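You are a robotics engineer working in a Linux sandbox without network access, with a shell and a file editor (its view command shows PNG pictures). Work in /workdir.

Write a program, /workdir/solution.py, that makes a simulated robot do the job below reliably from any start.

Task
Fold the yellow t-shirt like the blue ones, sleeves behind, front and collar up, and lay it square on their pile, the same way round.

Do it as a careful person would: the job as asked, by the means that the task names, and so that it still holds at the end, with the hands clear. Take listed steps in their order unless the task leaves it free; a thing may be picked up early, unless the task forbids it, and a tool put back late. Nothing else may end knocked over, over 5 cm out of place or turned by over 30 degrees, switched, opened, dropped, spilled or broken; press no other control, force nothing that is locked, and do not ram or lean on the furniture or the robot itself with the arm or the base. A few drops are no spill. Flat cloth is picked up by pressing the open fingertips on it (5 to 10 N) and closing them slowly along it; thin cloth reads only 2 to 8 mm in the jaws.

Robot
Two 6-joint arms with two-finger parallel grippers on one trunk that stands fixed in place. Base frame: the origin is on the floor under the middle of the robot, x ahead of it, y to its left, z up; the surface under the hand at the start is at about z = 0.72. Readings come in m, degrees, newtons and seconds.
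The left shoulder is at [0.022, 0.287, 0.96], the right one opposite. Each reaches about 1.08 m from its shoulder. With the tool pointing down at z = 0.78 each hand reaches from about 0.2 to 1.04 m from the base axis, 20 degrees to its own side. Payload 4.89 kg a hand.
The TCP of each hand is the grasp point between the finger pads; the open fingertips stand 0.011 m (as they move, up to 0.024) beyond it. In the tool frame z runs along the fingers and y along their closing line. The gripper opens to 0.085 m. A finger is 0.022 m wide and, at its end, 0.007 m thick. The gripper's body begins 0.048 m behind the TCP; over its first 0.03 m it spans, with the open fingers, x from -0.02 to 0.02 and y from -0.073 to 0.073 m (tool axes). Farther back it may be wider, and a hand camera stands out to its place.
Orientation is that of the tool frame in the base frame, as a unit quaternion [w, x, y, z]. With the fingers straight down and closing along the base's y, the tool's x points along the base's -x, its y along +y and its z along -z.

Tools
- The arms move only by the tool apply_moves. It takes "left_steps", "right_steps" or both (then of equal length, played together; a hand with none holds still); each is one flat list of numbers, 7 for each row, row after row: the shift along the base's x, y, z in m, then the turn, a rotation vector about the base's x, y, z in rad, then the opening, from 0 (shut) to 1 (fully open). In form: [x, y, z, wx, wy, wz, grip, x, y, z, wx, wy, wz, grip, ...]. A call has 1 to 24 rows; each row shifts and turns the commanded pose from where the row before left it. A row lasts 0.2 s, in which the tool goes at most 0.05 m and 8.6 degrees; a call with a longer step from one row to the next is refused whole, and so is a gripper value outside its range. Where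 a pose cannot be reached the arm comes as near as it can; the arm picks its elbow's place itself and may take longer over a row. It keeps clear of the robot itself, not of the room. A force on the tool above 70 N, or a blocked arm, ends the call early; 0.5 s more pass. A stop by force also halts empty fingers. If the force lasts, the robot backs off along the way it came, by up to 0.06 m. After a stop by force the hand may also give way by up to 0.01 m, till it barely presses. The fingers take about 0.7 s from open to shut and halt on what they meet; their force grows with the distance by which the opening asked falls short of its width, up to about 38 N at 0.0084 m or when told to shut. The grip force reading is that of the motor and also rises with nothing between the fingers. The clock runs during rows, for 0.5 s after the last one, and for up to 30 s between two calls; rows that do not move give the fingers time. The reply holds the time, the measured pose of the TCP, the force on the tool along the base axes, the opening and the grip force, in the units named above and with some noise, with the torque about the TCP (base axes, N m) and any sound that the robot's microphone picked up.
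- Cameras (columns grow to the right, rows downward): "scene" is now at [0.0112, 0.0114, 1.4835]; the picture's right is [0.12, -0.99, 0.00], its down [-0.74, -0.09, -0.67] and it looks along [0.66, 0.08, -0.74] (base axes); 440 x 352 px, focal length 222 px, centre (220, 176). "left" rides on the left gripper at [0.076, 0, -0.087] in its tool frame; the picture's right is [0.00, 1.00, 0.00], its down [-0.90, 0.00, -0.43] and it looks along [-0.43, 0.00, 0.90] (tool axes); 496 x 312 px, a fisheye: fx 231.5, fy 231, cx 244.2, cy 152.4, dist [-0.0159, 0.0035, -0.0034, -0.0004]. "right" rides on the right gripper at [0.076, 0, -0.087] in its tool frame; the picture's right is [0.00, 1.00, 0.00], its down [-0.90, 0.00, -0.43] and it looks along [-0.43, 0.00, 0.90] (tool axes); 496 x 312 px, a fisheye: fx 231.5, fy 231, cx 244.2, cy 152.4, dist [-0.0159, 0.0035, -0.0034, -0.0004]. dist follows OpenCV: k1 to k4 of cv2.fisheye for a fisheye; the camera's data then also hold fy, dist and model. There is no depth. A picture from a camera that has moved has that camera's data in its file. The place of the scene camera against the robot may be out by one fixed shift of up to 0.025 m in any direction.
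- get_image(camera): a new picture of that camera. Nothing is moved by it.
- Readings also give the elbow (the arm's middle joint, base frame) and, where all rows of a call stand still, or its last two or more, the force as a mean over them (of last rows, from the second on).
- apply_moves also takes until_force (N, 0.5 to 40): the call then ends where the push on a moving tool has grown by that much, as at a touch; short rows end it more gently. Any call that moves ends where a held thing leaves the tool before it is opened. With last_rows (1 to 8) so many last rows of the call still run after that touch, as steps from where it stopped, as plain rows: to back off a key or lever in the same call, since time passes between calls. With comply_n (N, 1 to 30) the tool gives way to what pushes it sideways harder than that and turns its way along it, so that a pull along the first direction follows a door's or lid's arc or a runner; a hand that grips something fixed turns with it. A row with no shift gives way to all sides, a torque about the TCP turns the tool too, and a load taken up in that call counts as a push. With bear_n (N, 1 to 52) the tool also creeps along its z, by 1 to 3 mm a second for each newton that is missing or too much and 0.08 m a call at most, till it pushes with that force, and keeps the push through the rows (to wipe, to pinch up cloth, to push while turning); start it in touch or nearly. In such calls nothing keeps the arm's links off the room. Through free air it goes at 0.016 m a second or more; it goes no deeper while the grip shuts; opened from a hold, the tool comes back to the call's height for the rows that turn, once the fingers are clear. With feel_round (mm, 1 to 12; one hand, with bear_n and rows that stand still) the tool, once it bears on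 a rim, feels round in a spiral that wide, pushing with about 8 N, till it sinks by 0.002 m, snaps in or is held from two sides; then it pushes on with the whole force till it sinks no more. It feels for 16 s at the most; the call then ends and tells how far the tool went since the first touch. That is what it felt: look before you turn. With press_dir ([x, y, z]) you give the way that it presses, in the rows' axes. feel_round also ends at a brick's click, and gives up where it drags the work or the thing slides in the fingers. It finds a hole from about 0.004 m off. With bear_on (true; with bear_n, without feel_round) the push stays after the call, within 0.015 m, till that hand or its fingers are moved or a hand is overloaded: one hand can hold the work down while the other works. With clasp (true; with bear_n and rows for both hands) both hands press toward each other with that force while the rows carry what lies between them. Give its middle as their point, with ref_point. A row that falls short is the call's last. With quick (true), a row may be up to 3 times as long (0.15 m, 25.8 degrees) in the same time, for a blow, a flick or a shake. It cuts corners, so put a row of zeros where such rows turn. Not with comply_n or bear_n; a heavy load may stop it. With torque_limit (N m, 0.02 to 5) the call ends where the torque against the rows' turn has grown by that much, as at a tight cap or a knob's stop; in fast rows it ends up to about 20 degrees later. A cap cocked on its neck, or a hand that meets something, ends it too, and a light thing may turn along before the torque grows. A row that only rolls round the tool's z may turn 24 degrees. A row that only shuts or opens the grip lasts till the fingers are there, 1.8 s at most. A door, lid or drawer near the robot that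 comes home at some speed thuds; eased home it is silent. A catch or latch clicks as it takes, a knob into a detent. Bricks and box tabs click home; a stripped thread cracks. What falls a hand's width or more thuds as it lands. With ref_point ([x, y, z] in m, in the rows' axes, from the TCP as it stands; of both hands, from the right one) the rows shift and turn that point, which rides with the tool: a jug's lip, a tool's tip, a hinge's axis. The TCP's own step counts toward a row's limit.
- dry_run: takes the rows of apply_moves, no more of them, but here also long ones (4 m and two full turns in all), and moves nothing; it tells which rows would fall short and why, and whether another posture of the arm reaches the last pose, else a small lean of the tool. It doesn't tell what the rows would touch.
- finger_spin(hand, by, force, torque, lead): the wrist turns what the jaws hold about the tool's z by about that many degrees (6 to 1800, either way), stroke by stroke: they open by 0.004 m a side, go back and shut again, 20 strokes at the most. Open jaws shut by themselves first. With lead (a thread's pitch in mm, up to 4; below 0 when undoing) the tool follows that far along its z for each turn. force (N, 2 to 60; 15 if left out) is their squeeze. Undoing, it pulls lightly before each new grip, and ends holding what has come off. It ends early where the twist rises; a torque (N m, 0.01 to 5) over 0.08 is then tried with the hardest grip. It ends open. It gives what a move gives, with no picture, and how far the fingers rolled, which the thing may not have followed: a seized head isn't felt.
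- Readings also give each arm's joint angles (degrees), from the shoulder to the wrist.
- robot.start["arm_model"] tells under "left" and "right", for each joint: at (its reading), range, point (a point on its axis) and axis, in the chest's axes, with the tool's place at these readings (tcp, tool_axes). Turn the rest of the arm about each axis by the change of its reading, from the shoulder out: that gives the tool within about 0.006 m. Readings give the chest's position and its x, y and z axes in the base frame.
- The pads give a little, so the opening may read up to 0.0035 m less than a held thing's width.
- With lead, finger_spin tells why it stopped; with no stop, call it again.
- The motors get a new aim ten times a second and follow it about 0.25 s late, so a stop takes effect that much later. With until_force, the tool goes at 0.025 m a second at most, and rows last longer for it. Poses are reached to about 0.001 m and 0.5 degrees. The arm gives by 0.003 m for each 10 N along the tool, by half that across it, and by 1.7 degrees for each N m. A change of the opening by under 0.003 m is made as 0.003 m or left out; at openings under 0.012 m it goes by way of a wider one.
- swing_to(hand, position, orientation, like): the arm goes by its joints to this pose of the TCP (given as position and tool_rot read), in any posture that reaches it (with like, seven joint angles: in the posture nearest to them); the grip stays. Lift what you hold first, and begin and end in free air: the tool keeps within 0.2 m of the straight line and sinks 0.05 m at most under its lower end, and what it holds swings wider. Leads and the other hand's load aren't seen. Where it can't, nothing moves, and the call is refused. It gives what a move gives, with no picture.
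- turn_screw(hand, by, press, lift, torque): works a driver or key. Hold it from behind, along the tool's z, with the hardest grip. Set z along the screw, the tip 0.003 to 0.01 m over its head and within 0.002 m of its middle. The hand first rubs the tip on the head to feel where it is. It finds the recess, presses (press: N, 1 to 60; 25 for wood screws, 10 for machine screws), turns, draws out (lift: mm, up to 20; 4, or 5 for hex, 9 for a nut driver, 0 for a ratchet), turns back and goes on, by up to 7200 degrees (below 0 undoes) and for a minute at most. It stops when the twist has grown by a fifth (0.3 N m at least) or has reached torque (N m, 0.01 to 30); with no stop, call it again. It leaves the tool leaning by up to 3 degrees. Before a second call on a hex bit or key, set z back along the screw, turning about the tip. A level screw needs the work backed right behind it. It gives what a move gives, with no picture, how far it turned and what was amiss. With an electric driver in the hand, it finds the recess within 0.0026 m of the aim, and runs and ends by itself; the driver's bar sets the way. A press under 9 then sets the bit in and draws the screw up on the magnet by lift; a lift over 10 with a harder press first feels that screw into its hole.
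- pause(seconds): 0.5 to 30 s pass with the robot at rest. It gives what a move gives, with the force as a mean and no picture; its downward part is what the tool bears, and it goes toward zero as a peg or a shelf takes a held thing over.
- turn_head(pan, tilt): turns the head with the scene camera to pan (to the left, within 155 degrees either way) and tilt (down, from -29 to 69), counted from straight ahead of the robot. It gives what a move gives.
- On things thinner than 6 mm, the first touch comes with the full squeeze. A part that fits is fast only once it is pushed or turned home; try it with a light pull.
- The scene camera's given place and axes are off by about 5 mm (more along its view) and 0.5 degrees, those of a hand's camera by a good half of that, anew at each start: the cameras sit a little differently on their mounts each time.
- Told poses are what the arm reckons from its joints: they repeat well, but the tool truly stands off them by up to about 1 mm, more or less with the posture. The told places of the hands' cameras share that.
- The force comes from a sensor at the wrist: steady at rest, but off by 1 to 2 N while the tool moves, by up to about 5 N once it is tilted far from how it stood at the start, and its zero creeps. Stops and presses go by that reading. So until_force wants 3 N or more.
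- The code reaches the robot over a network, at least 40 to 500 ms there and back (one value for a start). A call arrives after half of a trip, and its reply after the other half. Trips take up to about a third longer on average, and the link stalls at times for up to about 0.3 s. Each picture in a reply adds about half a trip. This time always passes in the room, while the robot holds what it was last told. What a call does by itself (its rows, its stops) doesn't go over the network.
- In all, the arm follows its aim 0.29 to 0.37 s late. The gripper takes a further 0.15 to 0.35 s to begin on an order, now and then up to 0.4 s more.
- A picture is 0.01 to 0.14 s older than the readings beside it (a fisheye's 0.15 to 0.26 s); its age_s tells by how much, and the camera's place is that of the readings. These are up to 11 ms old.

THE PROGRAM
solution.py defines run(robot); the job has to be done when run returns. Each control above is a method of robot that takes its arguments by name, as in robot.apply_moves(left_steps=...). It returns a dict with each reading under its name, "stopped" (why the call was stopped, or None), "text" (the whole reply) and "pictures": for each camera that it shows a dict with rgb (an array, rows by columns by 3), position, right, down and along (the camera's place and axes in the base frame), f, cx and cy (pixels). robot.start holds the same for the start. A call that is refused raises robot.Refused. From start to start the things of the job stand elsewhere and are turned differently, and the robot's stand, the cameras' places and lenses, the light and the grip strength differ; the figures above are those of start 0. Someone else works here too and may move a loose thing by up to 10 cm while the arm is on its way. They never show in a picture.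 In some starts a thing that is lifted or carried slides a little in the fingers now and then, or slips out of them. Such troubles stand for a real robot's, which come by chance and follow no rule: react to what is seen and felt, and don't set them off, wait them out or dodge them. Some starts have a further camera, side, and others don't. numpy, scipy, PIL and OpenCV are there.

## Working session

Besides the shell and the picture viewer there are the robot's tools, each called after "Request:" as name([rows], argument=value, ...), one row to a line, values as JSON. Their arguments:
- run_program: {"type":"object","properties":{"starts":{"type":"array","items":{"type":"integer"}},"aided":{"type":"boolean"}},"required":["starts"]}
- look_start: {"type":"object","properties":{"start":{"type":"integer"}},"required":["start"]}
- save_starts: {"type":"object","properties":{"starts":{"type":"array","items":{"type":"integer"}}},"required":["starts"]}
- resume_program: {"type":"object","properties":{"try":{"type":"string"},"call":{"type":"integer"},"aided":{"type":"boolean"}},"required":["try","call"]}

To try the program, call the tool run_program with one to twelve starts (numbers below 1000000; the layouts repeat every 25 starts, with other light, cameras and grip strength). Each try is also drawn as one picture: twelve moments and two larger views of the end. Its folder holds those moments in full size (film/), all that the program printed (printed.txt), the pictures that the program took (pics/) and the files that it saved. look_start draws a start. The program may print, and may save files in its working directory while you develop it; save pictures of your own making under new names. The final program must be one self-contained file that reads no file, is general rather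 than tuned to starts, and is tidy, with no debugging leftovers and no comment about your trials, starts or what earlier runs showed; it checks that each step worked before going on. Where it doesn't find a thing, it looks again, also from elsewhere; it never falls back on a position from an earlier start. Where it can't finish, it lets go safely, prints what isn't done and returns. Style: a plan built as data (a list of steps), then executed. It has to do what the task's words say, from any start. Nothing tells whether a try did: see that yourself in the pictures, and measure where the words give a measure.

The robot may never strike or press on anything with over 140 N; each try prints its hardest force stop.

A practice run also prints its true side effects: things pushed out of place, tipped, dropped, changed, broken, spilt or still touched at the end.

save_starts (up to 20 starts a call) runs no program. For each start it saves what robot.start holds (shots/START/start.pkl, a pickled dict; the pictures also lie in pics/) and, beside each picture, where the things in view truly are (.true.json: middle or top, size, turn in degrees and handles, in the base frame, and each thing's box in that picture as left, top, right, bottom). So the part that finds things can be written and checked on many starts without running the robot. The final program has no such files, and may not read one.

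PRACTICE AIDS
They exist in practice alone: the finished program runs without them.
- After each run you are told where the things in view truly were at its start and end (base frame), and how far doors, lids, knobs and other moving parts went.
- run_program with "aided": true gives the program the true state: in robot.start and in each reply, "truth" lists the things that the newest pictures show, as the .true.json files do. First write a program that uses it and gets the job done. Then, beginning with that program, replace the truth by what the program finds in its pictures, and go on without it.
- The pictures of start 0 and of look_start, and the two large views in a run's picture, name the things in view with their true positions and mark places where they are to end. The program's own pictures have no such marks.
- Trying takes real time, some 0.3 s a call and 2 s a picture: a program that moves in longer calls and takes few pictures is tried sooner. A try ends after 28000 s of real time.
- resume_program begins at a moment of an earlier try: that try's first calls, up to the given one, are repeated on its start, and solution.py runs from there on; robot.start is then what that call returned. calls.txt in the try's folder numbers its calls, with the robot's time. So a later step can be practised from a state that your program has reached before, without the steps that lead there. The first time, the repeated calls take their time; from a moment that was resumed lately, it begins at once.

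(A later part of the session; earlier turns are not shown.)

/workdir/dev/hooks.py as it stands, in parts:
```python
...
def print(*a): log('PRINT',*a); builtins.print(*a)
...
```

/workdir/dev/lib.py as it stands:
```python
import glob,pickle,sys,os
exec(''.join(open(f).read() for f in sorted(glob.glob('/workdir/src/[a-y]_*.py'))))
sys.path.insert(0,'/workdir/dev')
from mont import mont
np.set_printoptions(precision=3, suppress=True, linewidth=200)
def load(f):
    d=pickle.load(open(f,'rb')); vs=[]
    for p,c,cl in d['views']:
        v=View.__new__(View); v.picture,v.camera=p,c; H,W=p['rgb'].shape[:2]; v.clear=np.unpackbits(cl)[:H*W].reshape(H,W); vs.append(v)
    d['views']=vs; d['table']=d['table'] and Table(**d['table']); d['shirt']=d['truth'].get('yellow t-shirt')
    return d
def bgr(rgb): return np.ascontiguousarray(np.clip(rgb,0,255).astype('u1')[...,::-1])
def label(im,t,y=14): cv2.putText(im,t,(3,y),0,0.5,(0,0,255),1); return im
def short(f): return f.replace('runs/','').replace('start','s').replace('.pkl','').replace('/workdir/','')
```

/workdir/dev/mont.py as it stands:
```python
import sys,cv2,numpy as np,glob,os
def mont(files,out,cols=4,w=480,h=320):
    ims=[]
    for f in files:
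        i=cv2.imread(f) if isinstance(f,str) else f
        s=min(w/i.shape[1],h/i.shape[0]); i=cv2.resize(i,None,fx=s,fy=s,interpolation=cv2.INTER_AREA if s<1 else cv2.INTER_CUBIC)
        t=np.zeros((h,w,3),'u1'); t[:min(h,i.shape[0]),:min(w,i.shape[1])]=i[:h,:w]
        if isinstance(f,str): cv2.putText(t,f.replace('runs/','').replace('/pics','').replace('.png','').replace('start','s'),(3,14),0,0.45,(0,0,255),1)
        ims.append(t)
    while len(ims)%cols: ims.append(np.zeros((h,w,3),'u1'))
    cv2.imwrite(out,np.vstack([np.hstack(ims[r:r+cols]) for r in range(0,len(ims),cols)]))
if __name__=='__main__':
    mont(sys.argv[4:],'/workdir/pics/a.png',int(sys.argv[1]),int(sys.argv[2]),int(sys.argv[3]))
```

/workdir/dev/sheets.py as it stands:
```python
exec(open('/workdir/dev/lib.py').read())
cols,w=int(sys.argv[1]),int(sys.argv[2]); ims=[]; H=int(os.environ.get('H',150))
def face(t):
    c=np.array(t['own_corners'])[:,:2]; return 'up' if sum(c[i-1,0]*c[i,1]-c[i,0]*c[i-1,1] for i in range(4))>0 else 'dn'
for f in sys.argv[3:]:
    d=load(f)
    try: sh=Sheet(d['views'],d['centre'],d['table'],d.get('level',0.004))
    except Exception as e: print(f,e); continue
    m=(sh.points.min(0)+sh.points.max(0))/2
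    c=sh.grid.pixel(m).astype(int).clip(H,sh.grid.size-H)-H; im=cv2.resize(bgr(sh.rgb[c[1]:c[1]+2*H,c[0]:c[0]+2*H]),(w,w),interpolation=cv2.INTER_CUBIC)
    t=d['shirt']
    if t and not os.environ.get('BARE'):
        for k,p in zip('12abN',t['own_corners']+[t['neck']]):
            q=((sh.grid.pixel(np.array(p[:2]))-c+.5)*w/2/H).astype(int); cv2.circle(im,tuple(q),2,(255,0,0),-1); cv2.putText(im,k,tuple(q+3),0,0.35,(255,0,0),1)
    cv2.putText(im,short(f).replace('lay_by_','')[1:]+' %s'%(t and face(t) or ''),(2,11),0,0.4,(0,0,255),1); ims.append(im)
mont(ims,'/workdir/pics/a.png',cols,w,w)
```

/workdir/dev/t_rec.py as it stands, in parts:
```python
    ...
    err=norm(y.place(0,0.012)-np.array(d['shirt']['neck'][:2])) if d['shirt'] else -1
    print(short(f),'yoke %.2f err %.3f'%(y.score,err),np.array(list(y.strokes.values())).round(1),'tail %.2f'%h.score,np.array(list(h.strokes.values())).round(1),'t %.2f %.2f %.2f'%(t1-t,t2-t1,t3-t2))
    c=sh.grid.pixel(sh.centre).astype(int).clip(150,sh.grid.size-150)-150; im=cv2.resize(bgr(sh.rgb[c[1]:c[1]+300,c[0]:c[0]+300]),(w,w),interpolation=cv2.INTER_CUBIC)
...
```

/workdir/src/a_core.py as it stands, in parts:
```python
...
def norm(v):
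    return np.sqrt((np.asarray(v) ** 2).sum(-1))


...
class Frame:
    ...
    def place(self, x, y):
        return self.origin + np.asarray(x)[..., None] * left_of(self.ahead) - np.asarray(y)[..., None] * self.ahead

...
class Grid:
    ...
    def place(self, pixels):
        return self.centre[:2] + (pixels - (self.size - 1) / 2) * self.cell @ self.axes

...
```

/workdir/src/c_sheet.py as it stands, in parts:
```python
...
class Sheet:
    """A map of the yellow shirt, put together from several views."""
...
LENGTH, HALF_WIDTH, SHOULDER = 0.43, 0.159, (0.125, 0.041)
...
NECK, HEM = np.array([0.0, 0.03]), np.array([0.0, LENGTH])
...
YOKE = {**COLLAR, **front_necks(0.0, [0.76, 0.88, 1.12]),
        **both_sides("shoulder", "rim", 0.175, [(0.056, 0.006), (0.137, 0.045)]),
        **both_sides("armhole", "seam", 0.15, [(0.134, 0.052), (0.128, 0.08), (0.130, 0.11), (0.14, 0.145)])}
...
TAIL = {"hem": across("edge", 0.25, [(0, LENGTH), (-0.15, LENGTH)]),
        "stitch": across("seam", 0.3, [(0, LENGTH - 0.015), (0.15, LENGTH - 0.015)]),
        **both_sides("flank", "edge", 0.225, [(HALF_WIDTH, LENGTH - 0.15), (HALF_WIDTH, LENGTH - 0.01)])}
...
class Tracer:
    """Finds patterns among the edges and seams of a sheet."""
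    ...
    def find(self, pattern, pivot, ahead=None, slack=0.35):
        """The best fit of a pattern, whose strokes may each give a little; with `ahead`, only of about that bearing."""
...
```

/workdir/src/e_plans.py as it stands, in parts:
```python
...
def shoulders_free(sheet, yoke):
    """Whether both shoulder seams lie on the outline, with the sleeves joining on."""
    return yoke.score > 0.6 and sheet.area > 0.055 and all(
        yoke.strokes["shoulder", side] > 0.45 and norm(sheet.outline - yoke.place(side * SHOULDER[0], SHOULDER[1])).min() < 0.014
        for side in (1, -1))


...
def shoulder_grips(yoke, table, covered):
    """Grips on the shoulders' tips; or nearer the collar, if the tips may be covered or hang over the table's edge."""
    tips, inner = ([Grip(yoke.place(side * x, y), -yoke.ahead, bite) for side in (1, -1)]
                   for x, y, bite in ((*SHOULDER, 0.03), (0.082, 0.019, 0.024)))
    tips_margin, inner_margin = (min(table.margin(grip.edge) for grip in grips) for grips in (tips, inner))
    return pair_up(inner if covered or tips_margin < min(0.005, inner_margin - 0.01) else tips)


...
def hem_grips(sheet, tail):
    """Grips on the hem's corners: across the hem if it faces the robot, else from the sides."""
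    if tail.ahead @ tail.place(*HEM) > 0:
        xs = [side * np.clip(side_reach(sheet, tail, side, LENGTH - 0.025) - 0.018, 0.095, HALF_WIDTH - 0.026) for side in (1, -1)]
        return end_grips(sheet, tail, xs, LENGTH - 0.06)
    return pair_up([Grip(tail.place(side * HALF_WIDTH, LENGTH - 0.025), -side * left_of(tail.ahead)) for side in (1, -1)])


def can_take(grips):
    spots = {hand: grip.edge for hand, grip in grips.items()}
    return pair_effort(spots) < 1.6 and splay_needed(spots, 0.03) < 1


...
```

View /workdir/pics/a.png

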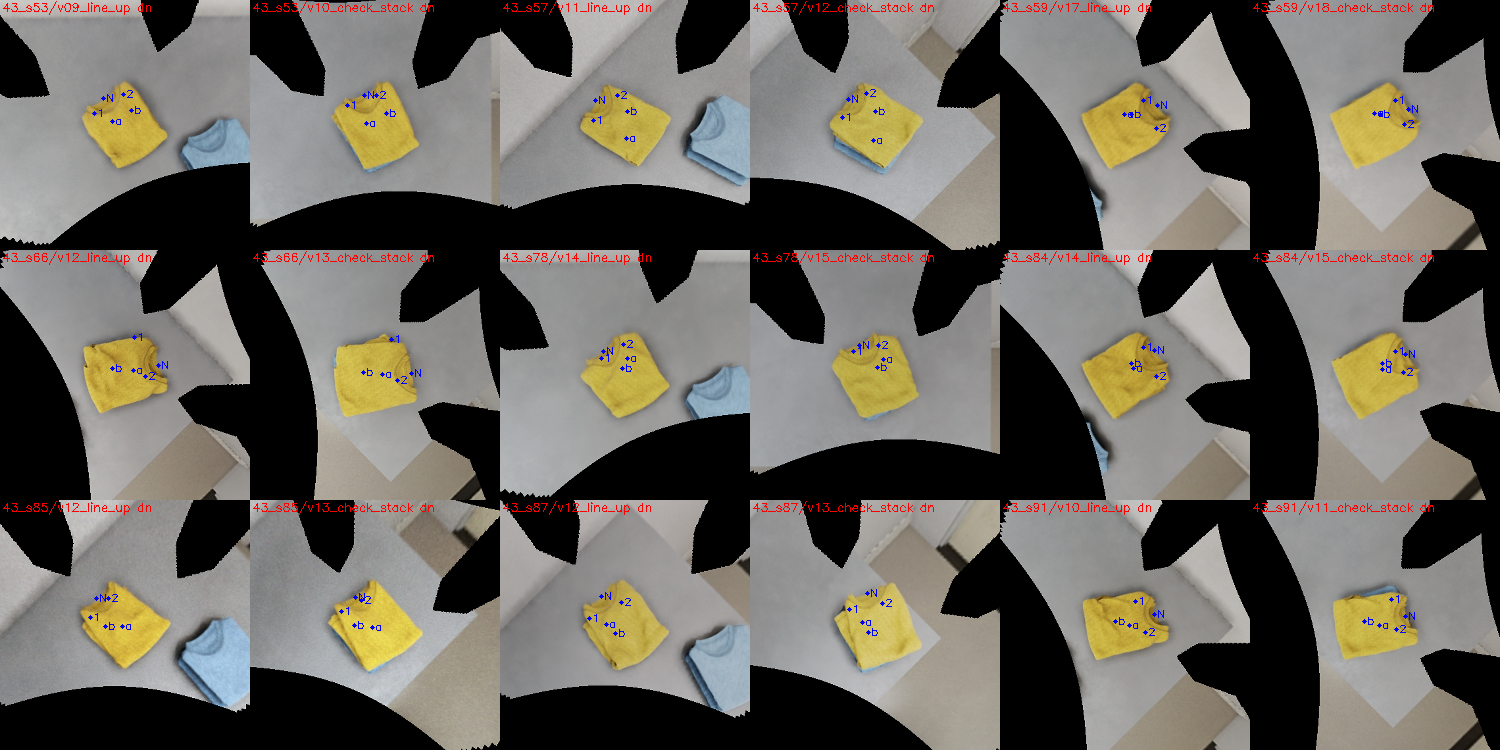

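```bash
cd /workdir && grep -n "PILE" runs/043_start57/log.txt | head -3 | cut -c1-200; python3 - <<'EOF'
exec(open('/workdir/dev/lib.py').read())
import glob
for s in (57,85,87,53,78,66,91,59,84,60,62,86):
  last=None
  for f in sorted(glob.glob(f'/workdir/runs/043_start{s}/v*.pkl')):
    t=load(f)['truth']; p=[(np.round(v['centre'][:2],3).tolist(),round(v['yaw'])) for k,v in sorted(t.items()) if k.startswith('pile')]
    if p!=last: print(short(f),p)
    last=p
EOF
awk '/TOW/{c++} c==1' runs/043_start57/log.txt | head -24 | cut -c1-260
```

```text
10:PILE B([0.892 0.143],59.1,0.192x0.229,h0.036) [('pile0.75', [0.9, 0.139, 0.751], 60.0), ('pile0.73', [0.892, 0.144, 0.73], 57.0)]
168:PILE B([0.904 0.138],60.5,0.205x0.228,h0.036) [('pile0.75', [0.917, 0.131, 0.751], 60.0), ('pile0.73', [0.898, 0.142, 0.73], 58.0)]
224:PILE B([0.903 0.136],59.0,0.206x0.225,h0.036) [('pile0.75', [0.916, 0.127, 0.751], 59.0), ('pile0.73', [0.898, 0.142, 0.73], 58.0)]
043_s57/v01_lay_by_far_tips [([0.892, 0.144], -33), ([0.9, 0.139], -30)]
043_s57/v07_fold_side [([0.897, 0.143], -32), ([0.907, 0.137], -29)]
043_s57/v09_fold_hem [([0.898, 0.142], -32), ([0.917, 0.131], -30)]
043_s57/v12_check_stack [([0.898, 0.142], -32), ([0.916, 0.127], -31)]
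043_s57/v27_check_stack [([0.898, 0.142], -32), ([0.916, 0.126], -31)]
043_s85/v01_lay_by_far_tips [([0.877, 0.105], -52), ([0.878, 0.107], -49)]
043_s85/v05_lay_by_end [([0.877, 0.105], -52), ([0.883, 0.103], -51)]
043_s85/v10_fold_hem [([0.879, 0.105], -52), ([0.885, 0.102], -50)]
043_s87/v01_make_room [([0.88, 0.052], -65), ([0.883, 0.053], -61)]
043_s87/v05_lay_by_end [([0.88, 0.052], -65), ([0.887, 0.049], -64)]
043_s87/v13_check_stack [([0.88, 0.052], -65), ([0.886, 0.048], -64)]
043_s87/v16_draw_off_pile [([0.88, 0.052], -65), ([0.886, 0.047], -64)]
043_s53/v01_lay_by_far_tips [([0.868, -0.353], -62), ([0.873, -0.352], -59)]
043_s78/v01_lay_by_far_tips [([0.868, -0.353], -62), ([0.873, -0.352], -59)]
043_s66/v01_lay_by_far_tips [([0.147, -0.831], -167), ([0.142, -0.838], -165)]
043_s91/v01_lay_by_far_tips [([0.147, -0.831], -167), ([0.142, -0.838], -165)]
043_s59/v01_lay_by_far_tips [([0.147, -0.875], -151), ([0.148, -0.877], -149)]
043_s59/v18_check_stack [([0.147, -0.875], -151), ([0.147, -0.877], -149)]
043_s84/v01_lay_by_far_tips [([0.147, -0.875], -151), ([0.148, -0.877], -149)]
043_s84/v15_check_stack [([0.147, -0.875], -151), ([0.146, -0.876], -149)]
043_s60/v01_lay_by_far_tips [([0.877, 0.105], -52), ([0.878, 0.107], -49)]
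043_s60/v04_lay_by_end [([0.878, 0.103], -51), ([0.881, 0.102], -48)]
043_s60/v05_lay_by_end [([0.89, 0.094], -54), ([0.893, 0.093], -50)]
043_s62/v01_make_room [([0.881, 0.054], -65), ([0.884, 0.055], -61)]
043_s62/v05_lay_by_end [([0.881, 0.054], -65), ([0.889, 0.05], -64)]
043_s62/v06_lay_by_far_tips [([0.881, 0.053], -65), ([0.889, 0.05], -64)]
043_s86/v01_lay_by_far_tips [([0.872, -0.225], -69), ([0.875, -0.227], -66)]
TOW Aim(side=-1, inset=0.04, slew=0.06, along=0.015, aside=0.008)
> [95 215s] pinch {left:Grip(edge=[0.935 0.321] inward=[0.191 0.982] bite=0.040 rake=0.120 top=0.030 outside=0.012 turn=0.072 force=4.500)} 
  96 217.3 tow/pinch/squeeze/travel/travel l[0.937 0.333 0.774] F[-0.7  0.  -0.1] o52.5 r[ 0.54  -0.42   1.085] F[-0.2  0.2  0.2] o85.2 
  97 219.6 draw_onto_pile/tow/pinch/squeeze l[0.938 0.332 0.744] F[-0.6  0.3  0.8] o52.5 stopped in row 2 (left hand): the force on the tool changed by as much as was asked; the c
  98 222.0 draw_onto_pile/tow/pinch/squeeze l[0.942 0.358 0.748] F[-1.6 -1.3  9.7] o7.2 
  99 225.9 draw_onto_pile/tow l[0.89  0.036 0.799] F[-0.5  1.3 -0.3] o6.9 
> [99 226s] check_stack 
  100 228.7 see_packet/see/look/travel/travel l[0.827 0.164 1.058] F[ 0.   0.3 -0.9] o85.2 r[ 0.537 -0.476  1.085] F[-0.1  0.2 -0.2] o85.2 
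  101 pic left
SAVE 12 check_stack call 101 {'top_z': 0.807, 'own_corners': [[0.942, 0.226, 0.772], [1.014, 0.151, 0.765], [0.872, 0.13, 0.775], [0.959, 0.124, 0.776]], 'lies_open': 0.27, 'neck': [0.997, 0.206, 0.763]}
  area 0.039 hidden 0
  PACKET B([0.918 0.128],52.4,0.186x0.219,h0.000)
< find M([0.988 0.222],51,s0.36 col0.67 bac0.48 fro0.09 sho0.57 sho0.47 fro0.20 fro0.09)
< faults [its collar does not show in the middle]
SETBACK ('the shirt is not folded neatly: its collar does not show in the middle',) ['run:2014', 'run:1916', 'wrapped:1971', 'check_stack:1859', 'check_neat:1796']
PRINT Could not see that it lies square: the shirt is not folded neatly: its collar does not show in the middle.
  102 231.5 recover/see/look/travel/travel l[0.85  0.255 1.123] F[ 0.   0.4 -0.9] o85.2 r[ 0.803 -0.065  1.139] F[ 0.  -0.4 -0.3] o85.2 
  103 pic left
  104 pic right
SAVE 13 recover call 104 {'top_z': 0.807, 'own_corners': [[0.942, 0.226, 0.772], [1.014, 0.151, 0.765], [0.872, 0.13, 0.775], [0.959, 0.124, 0.776]], 'lies_open': 0.27, 'neck': [0.997, 0.206, 0.763]}
  area 0.037 hidden 0
> [104 232s] draw_off_pile 
  105 234.4 see_packet/see/look/travel/travel l[0.827 0.164 1.059] F[-0.4  0.4 -0.4] o85.2 r[ 0.537 -0.476  1.085] F[-0.3  0.3  0.7] o85.2 
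  106 pic left
```

View /workdir/runs/043_start57/film.png

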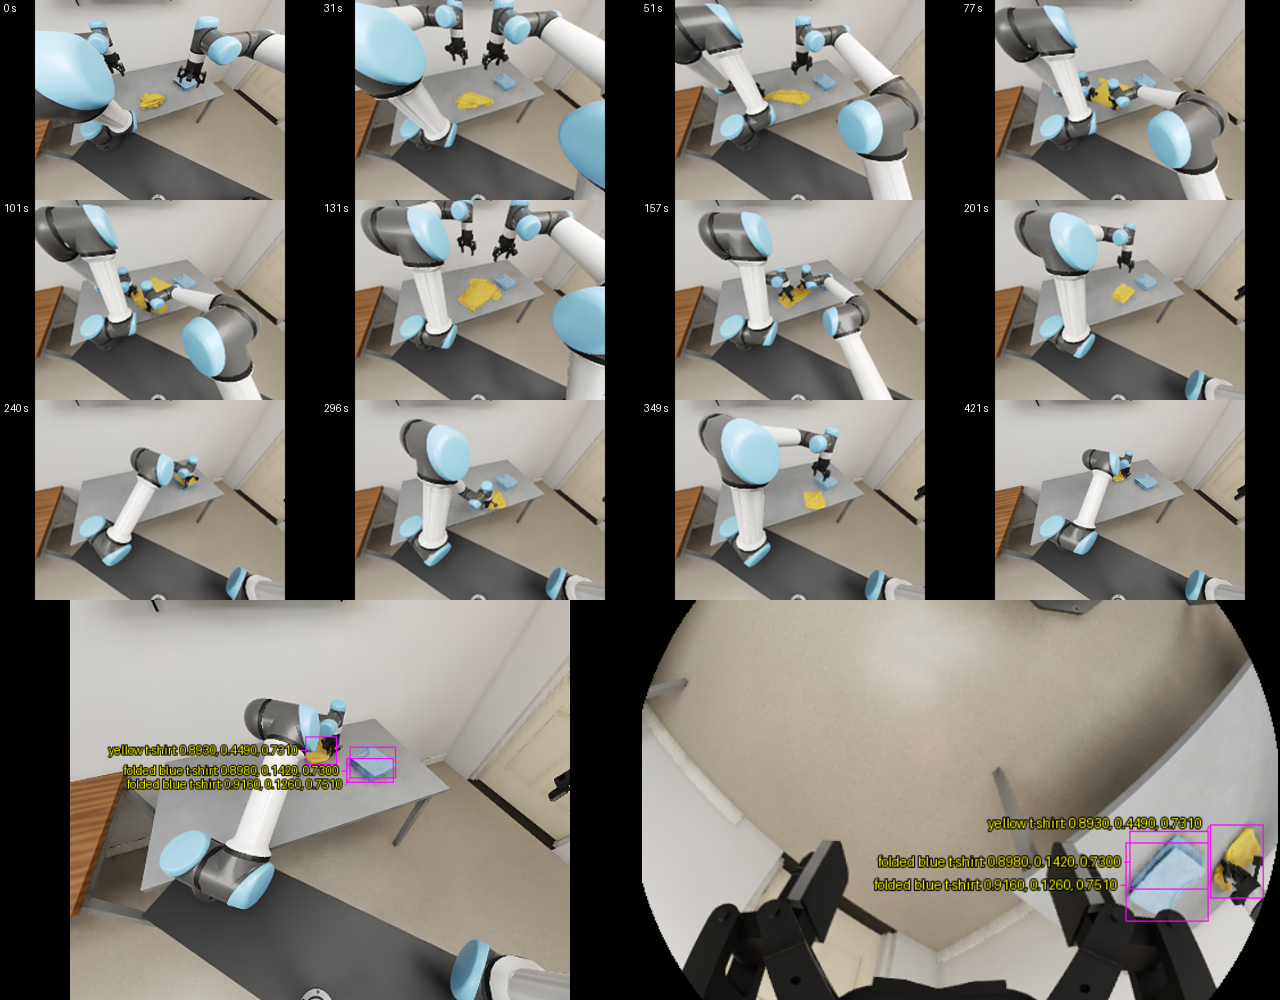

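```bash
cd /workdir && python3 dev/t_acc.py runs/043_*/v*check_stack.pkl runs/042_start{66,82}/v*check_stack.pkl
```

```text
043_s53/v10_ch crease 0.000 fill 0.918 out 0.012 blue [9. 7. 4.] []
043_s57/v12_ch crease 0.000 fill 0.956 out 0.008 blue [33. 30. 26.] ['its collar does not show in the middle']
043_s57/v17_ch crease 0.000 fill 0.932 out 0.015 blue [30. 27. 23.] ['something sticks out']
043_s57/v22_ch crease 0.000 fill 0.950 out 0.014 blue [28. 25. 21.] []
043_s57/v27_ch crease 0.001 fill 0.946 out 0.012 blue [25. 22. 18.] []
043_s59/v18_ch crease 0.000 fill 0.911 out 0.001 blue 0 []
043_s66/v13_ch crease 0.004 fill 0.914 out 0.007 blue 44 []
043_s78/v15_ch crease 0.001 fill 0.890 out 0.006 blue [6. 4. 1.] []
043_s84/v15_ch crease 0.000 fill 0.929 out 0.001 blue 0 []
043_s85/v13_ch crease 0.000 fill 0.931 out 0.010 blue [13. 10.  7.] []
043_s87/v13_ch crease 0.021 fill 0.850 out 0.032 blue [23. 20. 16.] ['something sticks out', 'it is not square']
043_s91/v11_ch crease 0.004 fill 0.915 out 0.010 blue [18. 15. 12.] []
043_s91/v16_ch crease 0.000 fill 0.923 out 0.009 blue 0 []
042_s66/v14_ch crease 0.006 fill 0.904 out 0.005 blue 7 []
042_s82/v12_ch crease 0.000 fill 0.943 out 0.007 blue 23 []
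```

View /workdir/pics/a.png

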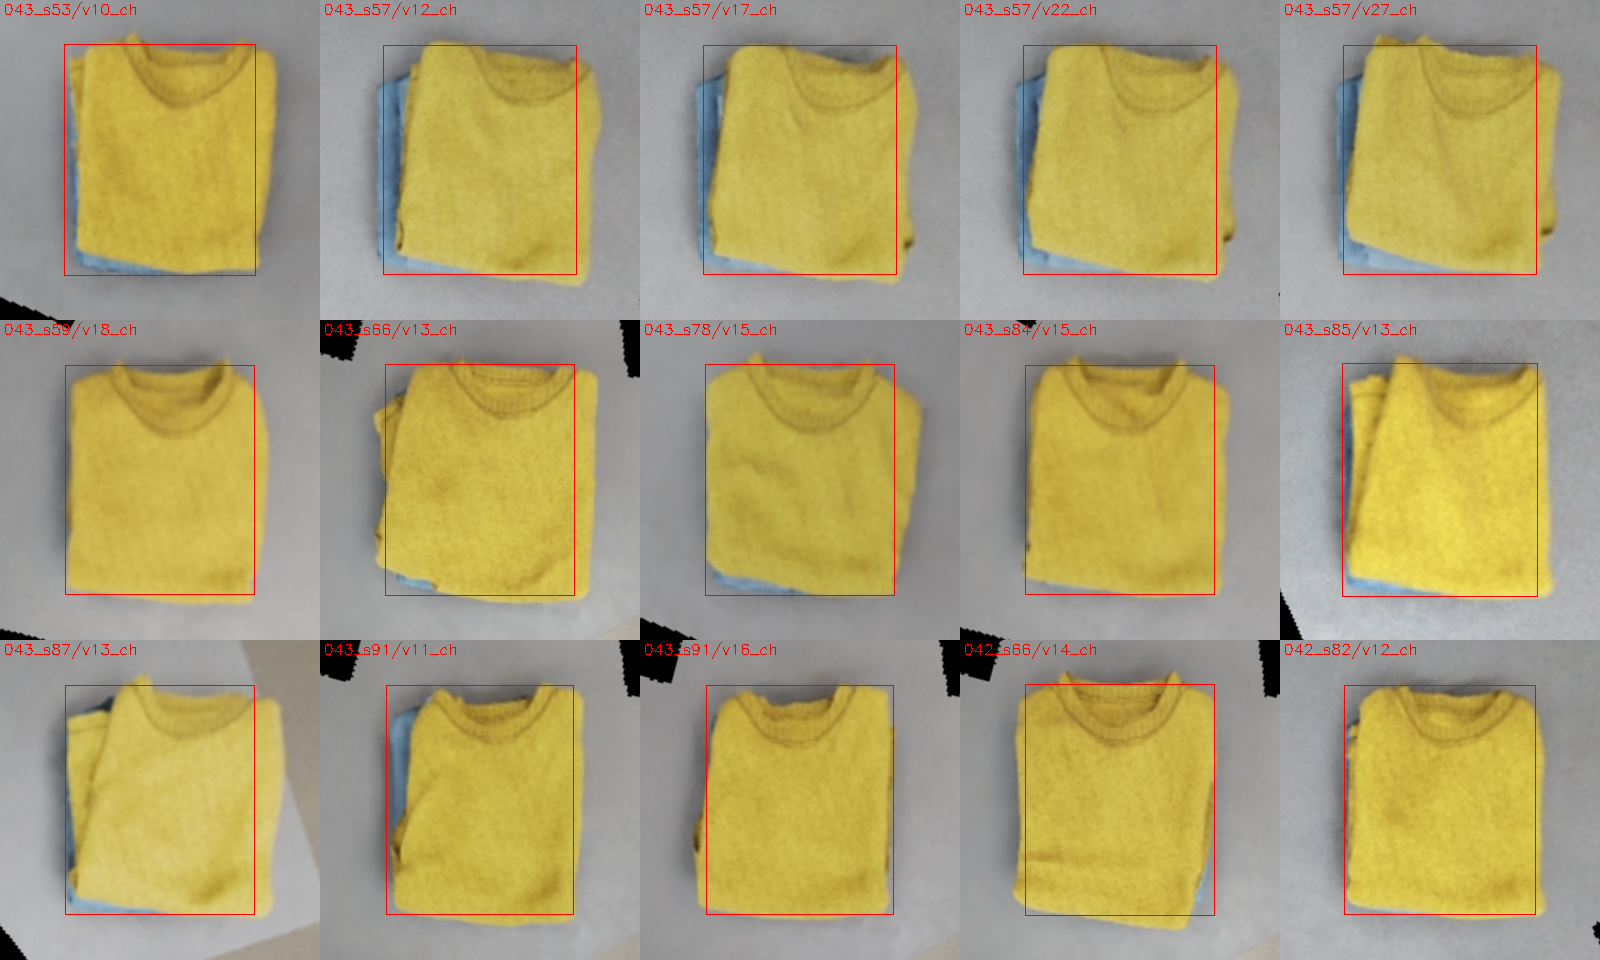

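```bash
cd /workdir && H=200 python3 dev/sheets.py 8 200 runs/043_start62/v*.pkl runs/043_start60/v*lay_by*.pkl; ls runs/043_start62/v*.pkl | wc -l; grep -E "^> .*(lay_by|trail|hoist)|SETBACK|shoulders_free|flat_shirt" runs/043_start62/log.txt | cut -c1-170 | head -70
```

```text
18
< shoulders_free False
< flat_shirt None
> [14 26s] lay_by_far_tips 0 
> [14 26s] trail [0.488 0.456] 0.420 False 
> [17 36s] hoist Lay(end=[0.562 0.263] way=[ 0.309 -0.951] run=0.470 hang=0.420 offsets={left:0.000} splay=0.000 cost=0.003) 
> [22 50s] trail [0.562 0.263] 0.470 False 
> [25 59s] hoist Lay(end=[0.688 0.663] way=[0.105 0.995] run=0.526 hang=0.470 offsets={left:0.000} splay=0.000 cost=0.206) 
> [32 79s] hoist Lay(end=[0.812 0.413] way=[0.995 0.105] run=0.347 hang=0.310 offsets={left:0.202 right:-0.202} splay=0. cost=1.123) 
< shoulders_free True
< flat_shirt None
> [38 93s] lay_by_end {left:Grip(edge=[0.733 0.574] inward=[ 0.906 -0.423] bite=0.030 rake=0.070 top=0.015 outside=0.012 turn=0.000 force=4.500) right:Grip(edge=[0.627 0.
> [42 101s] hoist Lay(end=[0.838 0.288] way=[ 0.951 -0.309] run=0.402 hang=0.359 offsets={left:0.127 right:-0.127} splay=0. cost=6.722) 
< shoulders_free False
< flat_shirt None
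> [47 113s] lay_by_far_tips 1 
> [47 113s] trail [1.036 0.362] 0.470 True 
> [50 122s] hoist Lay(end=[0.688 0.663] way=[0.105 0.995] run=0.526 hang=0.470 offsets={left:0.000} splay=0.000 cost=0.216) 
> [58 142s] hoist Lay(end=[0.812 0.413] way=[0.995 0.105] run=0.347 hang=0.310 offsets={left:0.194 right:-0.194} splay=0. cost=1.143) 
< shoulders_free True
< flat_shirt None
> [64 156s] lay_by_end {left:Grip(edge=[0.588 0.365] inward=[0.707 0.707] bite=0.030 rake=0.070 top=0.015 outside=0.012 turn=0.000 force=4.500) right:Grip(edge=[0.764 0.1
> [68 167s] hoist Lay(end=[0.838 0.288] way=[ 0.951 -0.309] run=0.402 hang=0.359 offsets={left:0.127 right:-0.127} splay=0. cost=6.718) 
< shoulders_free False
< flat_shirt None
> [73 180s] lay_by_far_tips 2 
> [73 180s] trail [0.915 0.584] 0.470 True 
> [76 189s] hoist Lay(end=[0.688 0.663] way=[0.105 0.995] run=0.526 hang=0.470 offsets={left:0.000} splay=0.000 cost=0.183) 
> [84 211s] hoist Lay(end=[0.812 0.413] way=[0.995 0.105] run=0.347 hang=0.310 offsets={left:0.185 right:-0.185} splay=0. cost=1.171) 
< shoulders_free False
< flat_shirt None
> [90 225s] lay_by_far_tips 3 
> [90 225s] trail [1.051 0.417] 0.470 True 
> [93 233s] hoist Lay(end=[0.688 0.663] way=[0.105 0.995] run=0.526 hang=0.470 offsets={left:0.000} splay=0.000 cost=0.187) 
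> [102 255s] hoist Lay(end=[0.787 0.438] way=[0.978 0.208] run=0.347 hang=0.310 offsets={left:0.211 right:-0.211} splay=0. cost=1.215) 
< shoulders_free False
< flat_shirt None
> [108 269s] lay_by_far_tips 4 
> [108 269s] trail [0.922 0.659] 0.420 True 
> [111 277s] hoist Lay(end=[0.938 0.488] way=[0.951 0.309] run=0.470 hang=0.420 offsets={left:0.000} splay=0.000 cost=0.001) 
> [117 292s] trail [0.938 0.488] 0.470 True 
> [120 299s] hoist Lay(end=[0.688 0.663] way=[0.105 0.995] run=0.526 hang=0.470 offsets={left:0.000} splay=0.000 cost=0.187) 
> [128 320s] hoist Lay(end=[0.812 0.413] way=[0.995 0.105] run=0.347 hang=0.310 offsets={left:0.192 right:-0.192} splay=0. cost=1.148) 
< shoulders_free True
< flat_shirt None
> [134 334s] lay_by_end {left:Grip(edge=[0.605 0.329] inward=[0.574 0.819] bite=0.024 rake=0.070 top=0.015 outside=0.012 turn=0.000 force=4.500) right:Grip(edge=[0.739 0.
> [141 350s] hoist Lay(end=[0.838 0.288] way=[ 0.951 -0.309] run=0.402 hang=0.359 offsets={left:0.084 right:-0.084} splay=0. cost=6.791) 
< shoulders_free False
< flat_shirt None
> [146 364s] lay_by_far_tips 5 
> [146 364s] trail [0.967 0.45 ] 0.470 True 
> [149 373s] hoist Lay(end=[0.688 0.663] way=[0.105 0.995] run=0.526 hang=0.470 offsets={left:0.000} splay=0.000 cost=0.187) 
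> [158 396s] hoist Lay(end=[0.812 0.413] way=[0.995 0.105] run=0.347 hang=0.310 offsets={left:0.193 right:-0.193} splay=0. cost=1.151) 
< shoulders_free True
< flat_shirt None
> [164 410s] lay_by_end {left:Grip(edge=[0.574 0.409] inward=[0.707 0.707] bite=0.030 rake=0.070 top=0.015 outside=0.012 turn=0.000 force=4.500) right:Grip(edge=[0.75  0.
> [168 420s] hoist Lay(end=[0.838 0.288] way=[ 0.951 -0.309] run=0.402 hang=0.359 offsets={left:0.127 right:-0.127} splay=0. cost=6.723) 
```

View /workdir/pics/a.png

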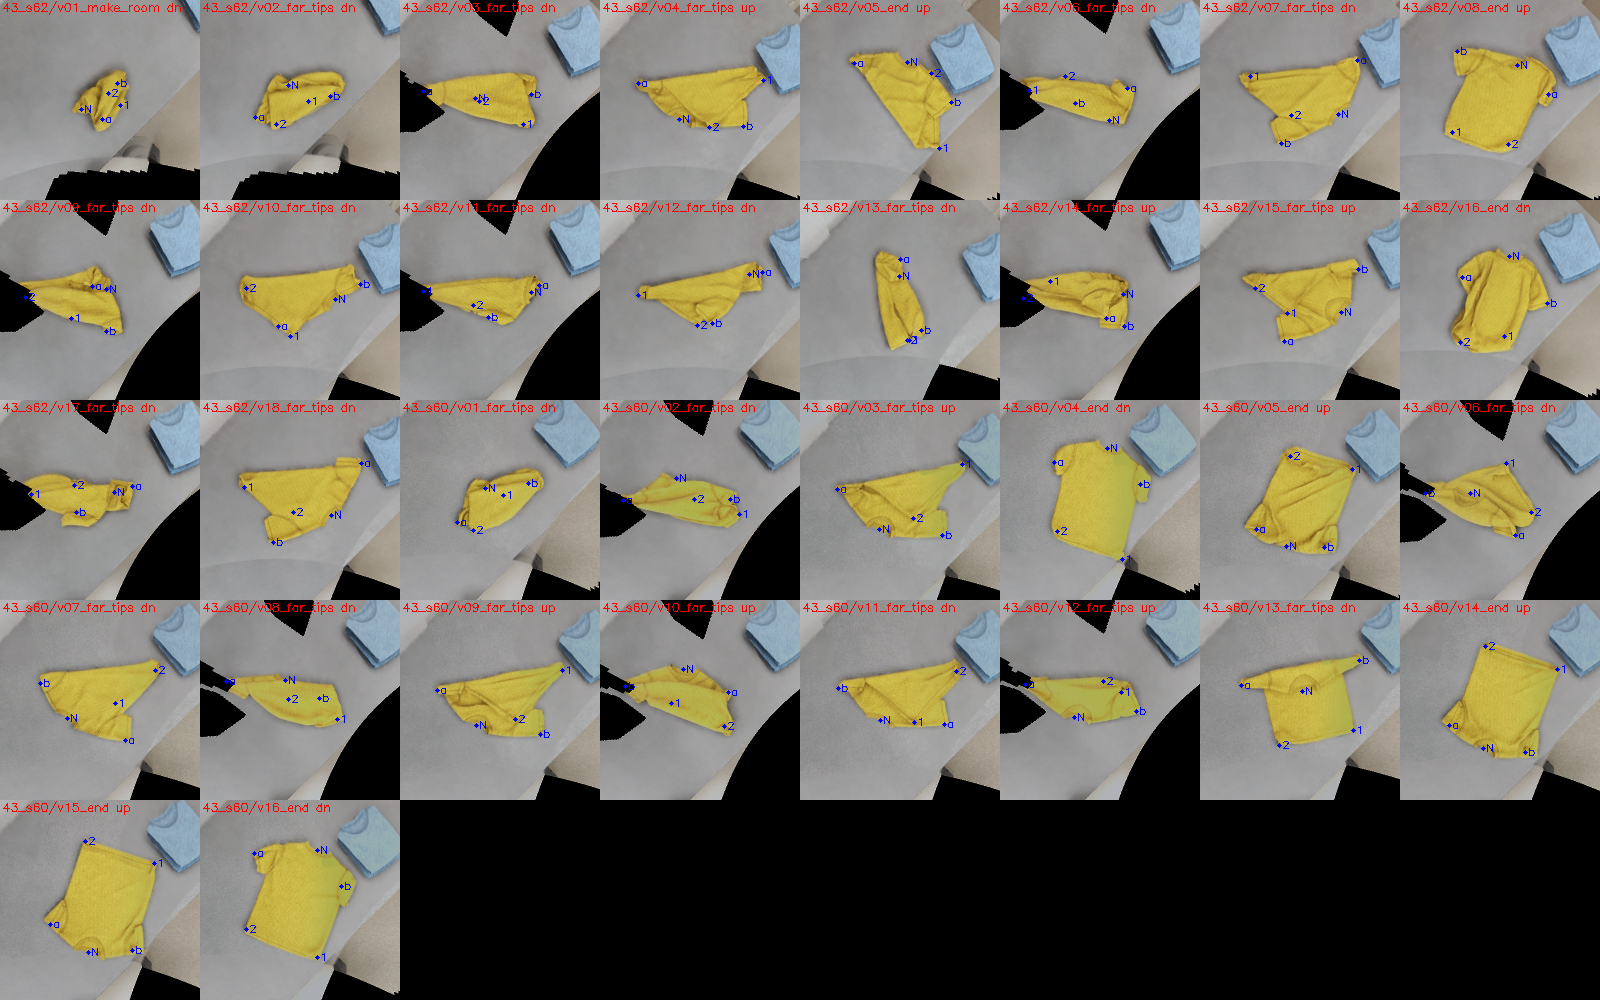

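```bash
cd /workdir && cat src/c_sheet.py; cat > dev/t_miss.py <<'EOF'
exec(open('/workdir/dev/lib.py').read())
import glob
out=[]
for d in sys.argv[1:]:
    fs=sorted(glob.glob(d+'/v*.pkl'))
    for f,g in zip(fs,fs[1:]):
        if 'lay_by_far_tips' not in g or 'lay_by' not in f: continue
        k=load(f)
        if len(k['views'])<2: continue
        sh=Sheet(k['views'],k['centre'],k['table'],k['level'])
        if sh.area<0.095: continue
        tr=Tracer(sh); yoke=tr.find(YOKE,NECK); free=shoulders_free(sh,yoke); tail=tr.find(TAIL,HEM,yoke.ahead if free else None)
        t=k['shirt']; e=norm(yoke.place(*NECK)-np.array(t['neck'][:2])); hm=np.mean(t['own_corners'][:2],0)[:2]
        print(short(f)[:12],'A%.3f'%sh.area,'free',int(free),'yoke %.2f err %.3f'%(yoke.score,e),'col %.2f sho %.2f %.2f'%(yoke.strokes['collar'],yoke.strokes['shoulder',1],yoke.strokes['shoulder',-1]),'d',[round(float(norm(sh.outline-yoke.place(s*SHOULDER[0],SHOULDER[1])).min()),3) for s in(1,-1)],'take',int(can_take(shoulder_grips(yoke,k['table'],True))),'| tail %.2f err %.3f'%(tail.score,norm(tail.place(*HEM)-hm)),'take',int(can_take(hem_grips(sh,tail))))
        out.append(f)
open('/tmp/miss.txt','w').write('\n'.join(out))
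EOF
python3 dev/t_miss.py runs/039_* runs/04*_*; H=190 python3 dev/sheets.py 7 228 $(cat /tmp/miss.txt)
```

```text
# ---------------------------------------------------------------- the shirt as seen from above

class Sheet:
    """A map of the yellow shirt, put together from several views."""

    def __init__(self, views, centre, table, height=0.004):
        self.grid = grid = Grid(np.asarray(centre, float), 0.44, 0.002)
        margin = table.margin(grid.xy)
        self.rgb, self.lines, total = 0, 0, np.zeros(margin.shape)
        for view in views:
            rgb, valid = view.flattened(grid, height)
            yellow = yellowness(rgb)
            bare = valid & (margin > 0.02) & (yellow < 0.3)
            if bare.sum() > 500:
                fade = np.minimum(cv2.distanceTransform(valid.astype(np.uint8), cv2.DIST_L2, 3) / 8, 1)
                weight = fade ** 4 * (view.sharpness(grid.xy) / 400) ** 10
                rgb *= 150 / np.median(rgb[bare][::7], 0)
                self.rgb += weight[..., None] * rgb
                self.lines += weight * dark_lines(rgb, ndimage.binary_erosion(valid & (yellowness(rgb) > 0.4)))
                total += weight
        if not total.any():
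            raise Setback("the table is not in sight")
        self.rgb, self.lines = self.rgb / (total[..., None] + 1e-30), self.lines / (total + 1e-30)
        yellow = (blurred(yellowness(self.rgb), 0.8) > 0.42) & (margin > -0.04)
        self.mask = ndimage.binary_fill_holes(largest_blob(opened(yellow, 3)))
        self.points = grid.xy[self.mask]
        self.area = len(self.points) * grid.cell ** 2
        if self.area < 0.004:
            raise Setback("the yellow shirt is not in sight")
        self.centre = self.points.mean(0)
        contour = max(cv2.findContours(self.mask.astype(np.uint8), cv2.RETR_EXTERNAL, cv2.CHAIN_APPROX_NONE)[0], key=len)
        self.outline = grid.place(contour[:, 0].astype(float))
        unknown = ndimage.binary_dilation(total == 0, iterations=3, border_value=1)
        self.hidden = self.outline[grid.sample(unknown, self.outline) > 0]

    def inward(self, tip):
        """The direction from a point of the outline into the cloth."""
        return unit(self.points[norm(self.points - tip) < 0.04].mean(0) - tip)

    def extent(self, start, way, breadth=0.006):
        """How far the shirt reaches from a point along a direction."""
        offsets = self.points - start
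        return np.max((offsets @ way)[np.abs(offsets @ left_of(way)) < breadth], initial=0.0)

    def creases(self, xy):
        """The share of these points that lie on a crease."""
        return (self.grid.sample(np.abs(self.lines), xy) > 0.014).mean()


# ---------------------------------------------------------------- recognising parts of the shirt

LENGTH, HALF_WIDTH, SHOULDER = 0.43, 0.159, (0.125, 0.041)
SLEEVE = np.array([(0.137, 0.045), (0.248, 0.108), (0.203, 0.188), (0.162, 0.176)])
CUFF, SIDE_END = (0.236, 0.13), (HALF_WIDTH, 0.395)
FRONT_NECK = np.array([(0, 0.074), (0.02, 0.07), (0.037, 0.058), (0.05, 0.038), (0.057, 0.016)])
WAIST = 0.31
NECK, HEM = np.array([0.0, 0.03]), np.array([0.0, LENGTH])


class Stroke:
    """A line of the shirt's pattern: a "seam", an "edge" with the cloth on its right, or a "rim", which is either."""

    def __init__(self, kind, weight, corners, side=1):
        corners = (np.array(corners) * [side, 1])[::side]
        run = np.concatenate([[0], np.cumsum(norm(np.diff(corners, axis=0)))])
        stations = np.linspace(0, run[-1], min(int(run[-1] / 0.009), 16) + 2)
        points = np.stack([np.interp(stations, run, values) for values in corners.T], -1)
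        self.kind, self.weight = kind, weight
        self.points, self.normals = (points[1:] + points[:-1]) / 2, unit(np.diff(points, axis=0)) @ [[0, -1], [1, 0]]


def both_sides(name, kind, weight, corners):
    return {(name, side): Stroke(kind, weight, corners, side) for side in (1, -1)}


def across(kind, weight, corners):
    return Stroke(kind, weight, [*((-x, y) for x, y in corners[:0:-1]), *corners])


def front_necks(weight, depths):
    """The front of the neckline, which lies deeper or shallower as the cloth is drawn."""
    return {("front neck", depth): across("seam", weight, FRONT_NECK * [1, depth]) for depth in depths}


COLLAR = {"collar": across("rim", 0.15, [(0, 0.012), (0.025, 0.009), (0.046, 0.001)]),
          "back neck": across("seam", 0.2, [(0, 0.025), (0.025, 0.021), (0.042, 0.013)]),
          **front_necks(0.2, [1.0])}
YOKE = {**COLLAR, **front_necks(0.0, [0.76, 0.88, 1.12]),
        **both_sides("shoulder", "rim", 0.175, [(0.056, 0.006), (0.137, 0.045)]),
        **both_sides("armhole", "seam", 0.15, [(0.134, 0.052), (0.128, 0.08), (0.130, 0.11), (0.14, 0.145)])}
NECKLINE = {**COLLAR, **both_sides("shoulder", "rim", 0.125, [(0.054, 0.004), (0.08, 0.017)])}
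FOLDED_NECKLINE = {**NECKLINE, **front_necks(0.05, [0.76, 0.88])}
TAIL = {"hem": across("edge", 0.25, [(0, LENGTH), (-0.15, LENGTH)]),
        "stitch": across("seam", 0.3, [(0, LENGTH - 0.015), (0.15, LENGTH - 0.015)]),
        **both_sides("flank", "edge", 0.225, [(HALF_WIDTH, LENGTH - 0.15), (HALF_WIDTH, LENGTH - 0.01)])}


@dataclass
class Match(Frame):
    """Where a pattern fits, how well, and how well each of its strokes does."""
    score: float
    strokes: dict


class Tracer:
    """Finds patterns among the edges and seams of a sheet."""
    TURNS, PAD = 24, 112

    def __init__(self, sheet):
        rows, columns = np.nonzero(sheet.mask)
        window = np.s_[max(rows.min() - 8, 0):rows.max() + 8, max(columns.min() - 8, 0):columns.max() + 8]
        self.grid, self.corner = sheet.grid, np.array([window[1].start, window[0].start]) - self.PAD
        soft, lines = blurred(sheet.mask[window], 2.0), sheet.lines[window].astype(np.complex64)
        slope = (cv2.Sobel(soft, cv2.CV_32F, 0, 1) + 1j * cv2.Sobel(soft, cv2.CV_32F, 1, 0)) / 1.55
        strength = np.abs(lines) + 1e-9
        edges, seams = [], []
        for turn in np.exp(-2j * np.pi * np.arange(self.TURNS) / self.TURNS).astype(np.complex64):
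            edges.append(np.abs(slope) * over((slope * turn).real / (np.abs(slope) + 1e-9), 0) ** 8)
            along = (lines * turn * turn).real / strength
            seams.append(1.6 * blurred(np.minimum(strength / 0.011, 1) * along * along * along, 1.2))
        self.maps = {kind: np.pad(np.minimum(layers, 1), ((0, 0), (self.PAD,) * 2, (self.PAD,) * 2))
                     for kind, layers in (("edge", edges), ("seam", seams), ("rim", np.maximum(edges, seams)))}

    def layout(self, stroke, pivot, angle):
        """The layer of the maps and the offset in cells for each point of a stroke, turned about a pivot."""
        frame = Frame(np.zeros(2), heading(angle))
        layers = np.round(bearing(frame.place(*stroke.normals.T)) / (2 * np.pi) * self.TURNS).astype(int) % self.TURNS
        return layers, frame.place(*(stroke.points - pivot).T) @ self.grid.axes.T / self.grid.cell

    def find(self, pattern, pivot, ahead=None, slack=0.35):
        """The best fit of a pattern, whose strokes may each give a little; with `ahead`, only of about that bearing."""
        angles = np.radians(np.arange(0, 360, 5)) if ahead is None else bearing(ahead) + np.arange(-slack, slack, 0.06)
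        coarse = {kind: np.ascontiguousarray(maps[:, ::2, ::2]) for kind, maps in self.maps.items()}
        pad = self.PAD // 2
        height, width = np.array(coarse["edge"].shape[1:]) - 2 * pad
        fits = []
        for angle in angles:
            scores = {}
            for name, stroke in pattern.items():
                layers, offsets = self.layout(stroke, pivot, angle)
                total = np.zeros((height, width), np.float32)
                for layer, (u, v) in zip(layers, np.round(offsets / 2).astype(int) + pad):
                    total += coarse[stroke.kind][layer, v:v + height, u:u + width]
                scores[name] = total / len(layers)
            rigid = sum(stroke.weight * scores[name] for name, stroke in pattern.items())
            scores = {name: cv2.dilate(score, None) for name, score in scores.items()}
            supple = sum(stroke.weight * scores[name] for name, stroke in pattern.items())
            v, u = np.unravel_index((supple + 0.5 * rigid).argmax(), rigid.shape)
            fits.append((supple[v, u] + 0.5 * rigid[v, u], supple[v, u], angle, np.array([u, v]),
                         {name: score[v, u] for name, score in scores.items()}))
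        _, score, angle, cell, strokes = max(fits, key=lambda fit: fit[0])
        spot = Frame(self.grid.place(2.0 * (cell + pad) + self.corner), heading(angle))
        return Match(spot.place(*-pivot), spot.ahead, score, strokes)


041_s37/v11_ A0.105 free 0 yoke 0.72 err 0.023 col 0.80 sho 0.79 0.08 d [0.001, 0.055] take 0 | tail 0.51 err 0.071 take 0
041_s37/v17_ A0.116 free 0 yoke 0.61 err 0.023 col 0.86 sho 0.10 0.83 d [0.039, 0.001] take 1 | tail 0.40 err 0.043 take 1
043_s60/v05_ A0.121 free 0 yoke 0.50 err 0.017 col 0.59 sho 0.62 0.13 d [0.006, 0.022] take 1 | tail 0.50 err 0.036 take 1
043_s62/v08_ A0.126 free 0 yoke 0.44 err 0.033 col 0.01 sho 0.17 0.53 d [0.004, 0.011] take 1 | tail 0.48 err 0.039 take 1
043_s62/v16_ A0.106 free 0 yoke 0.55 err 0.024 col 0.77 sho 0.49 0.18 d [0.01, 0.015] take 1 | tail 0.32 err 0.150 take 1
```

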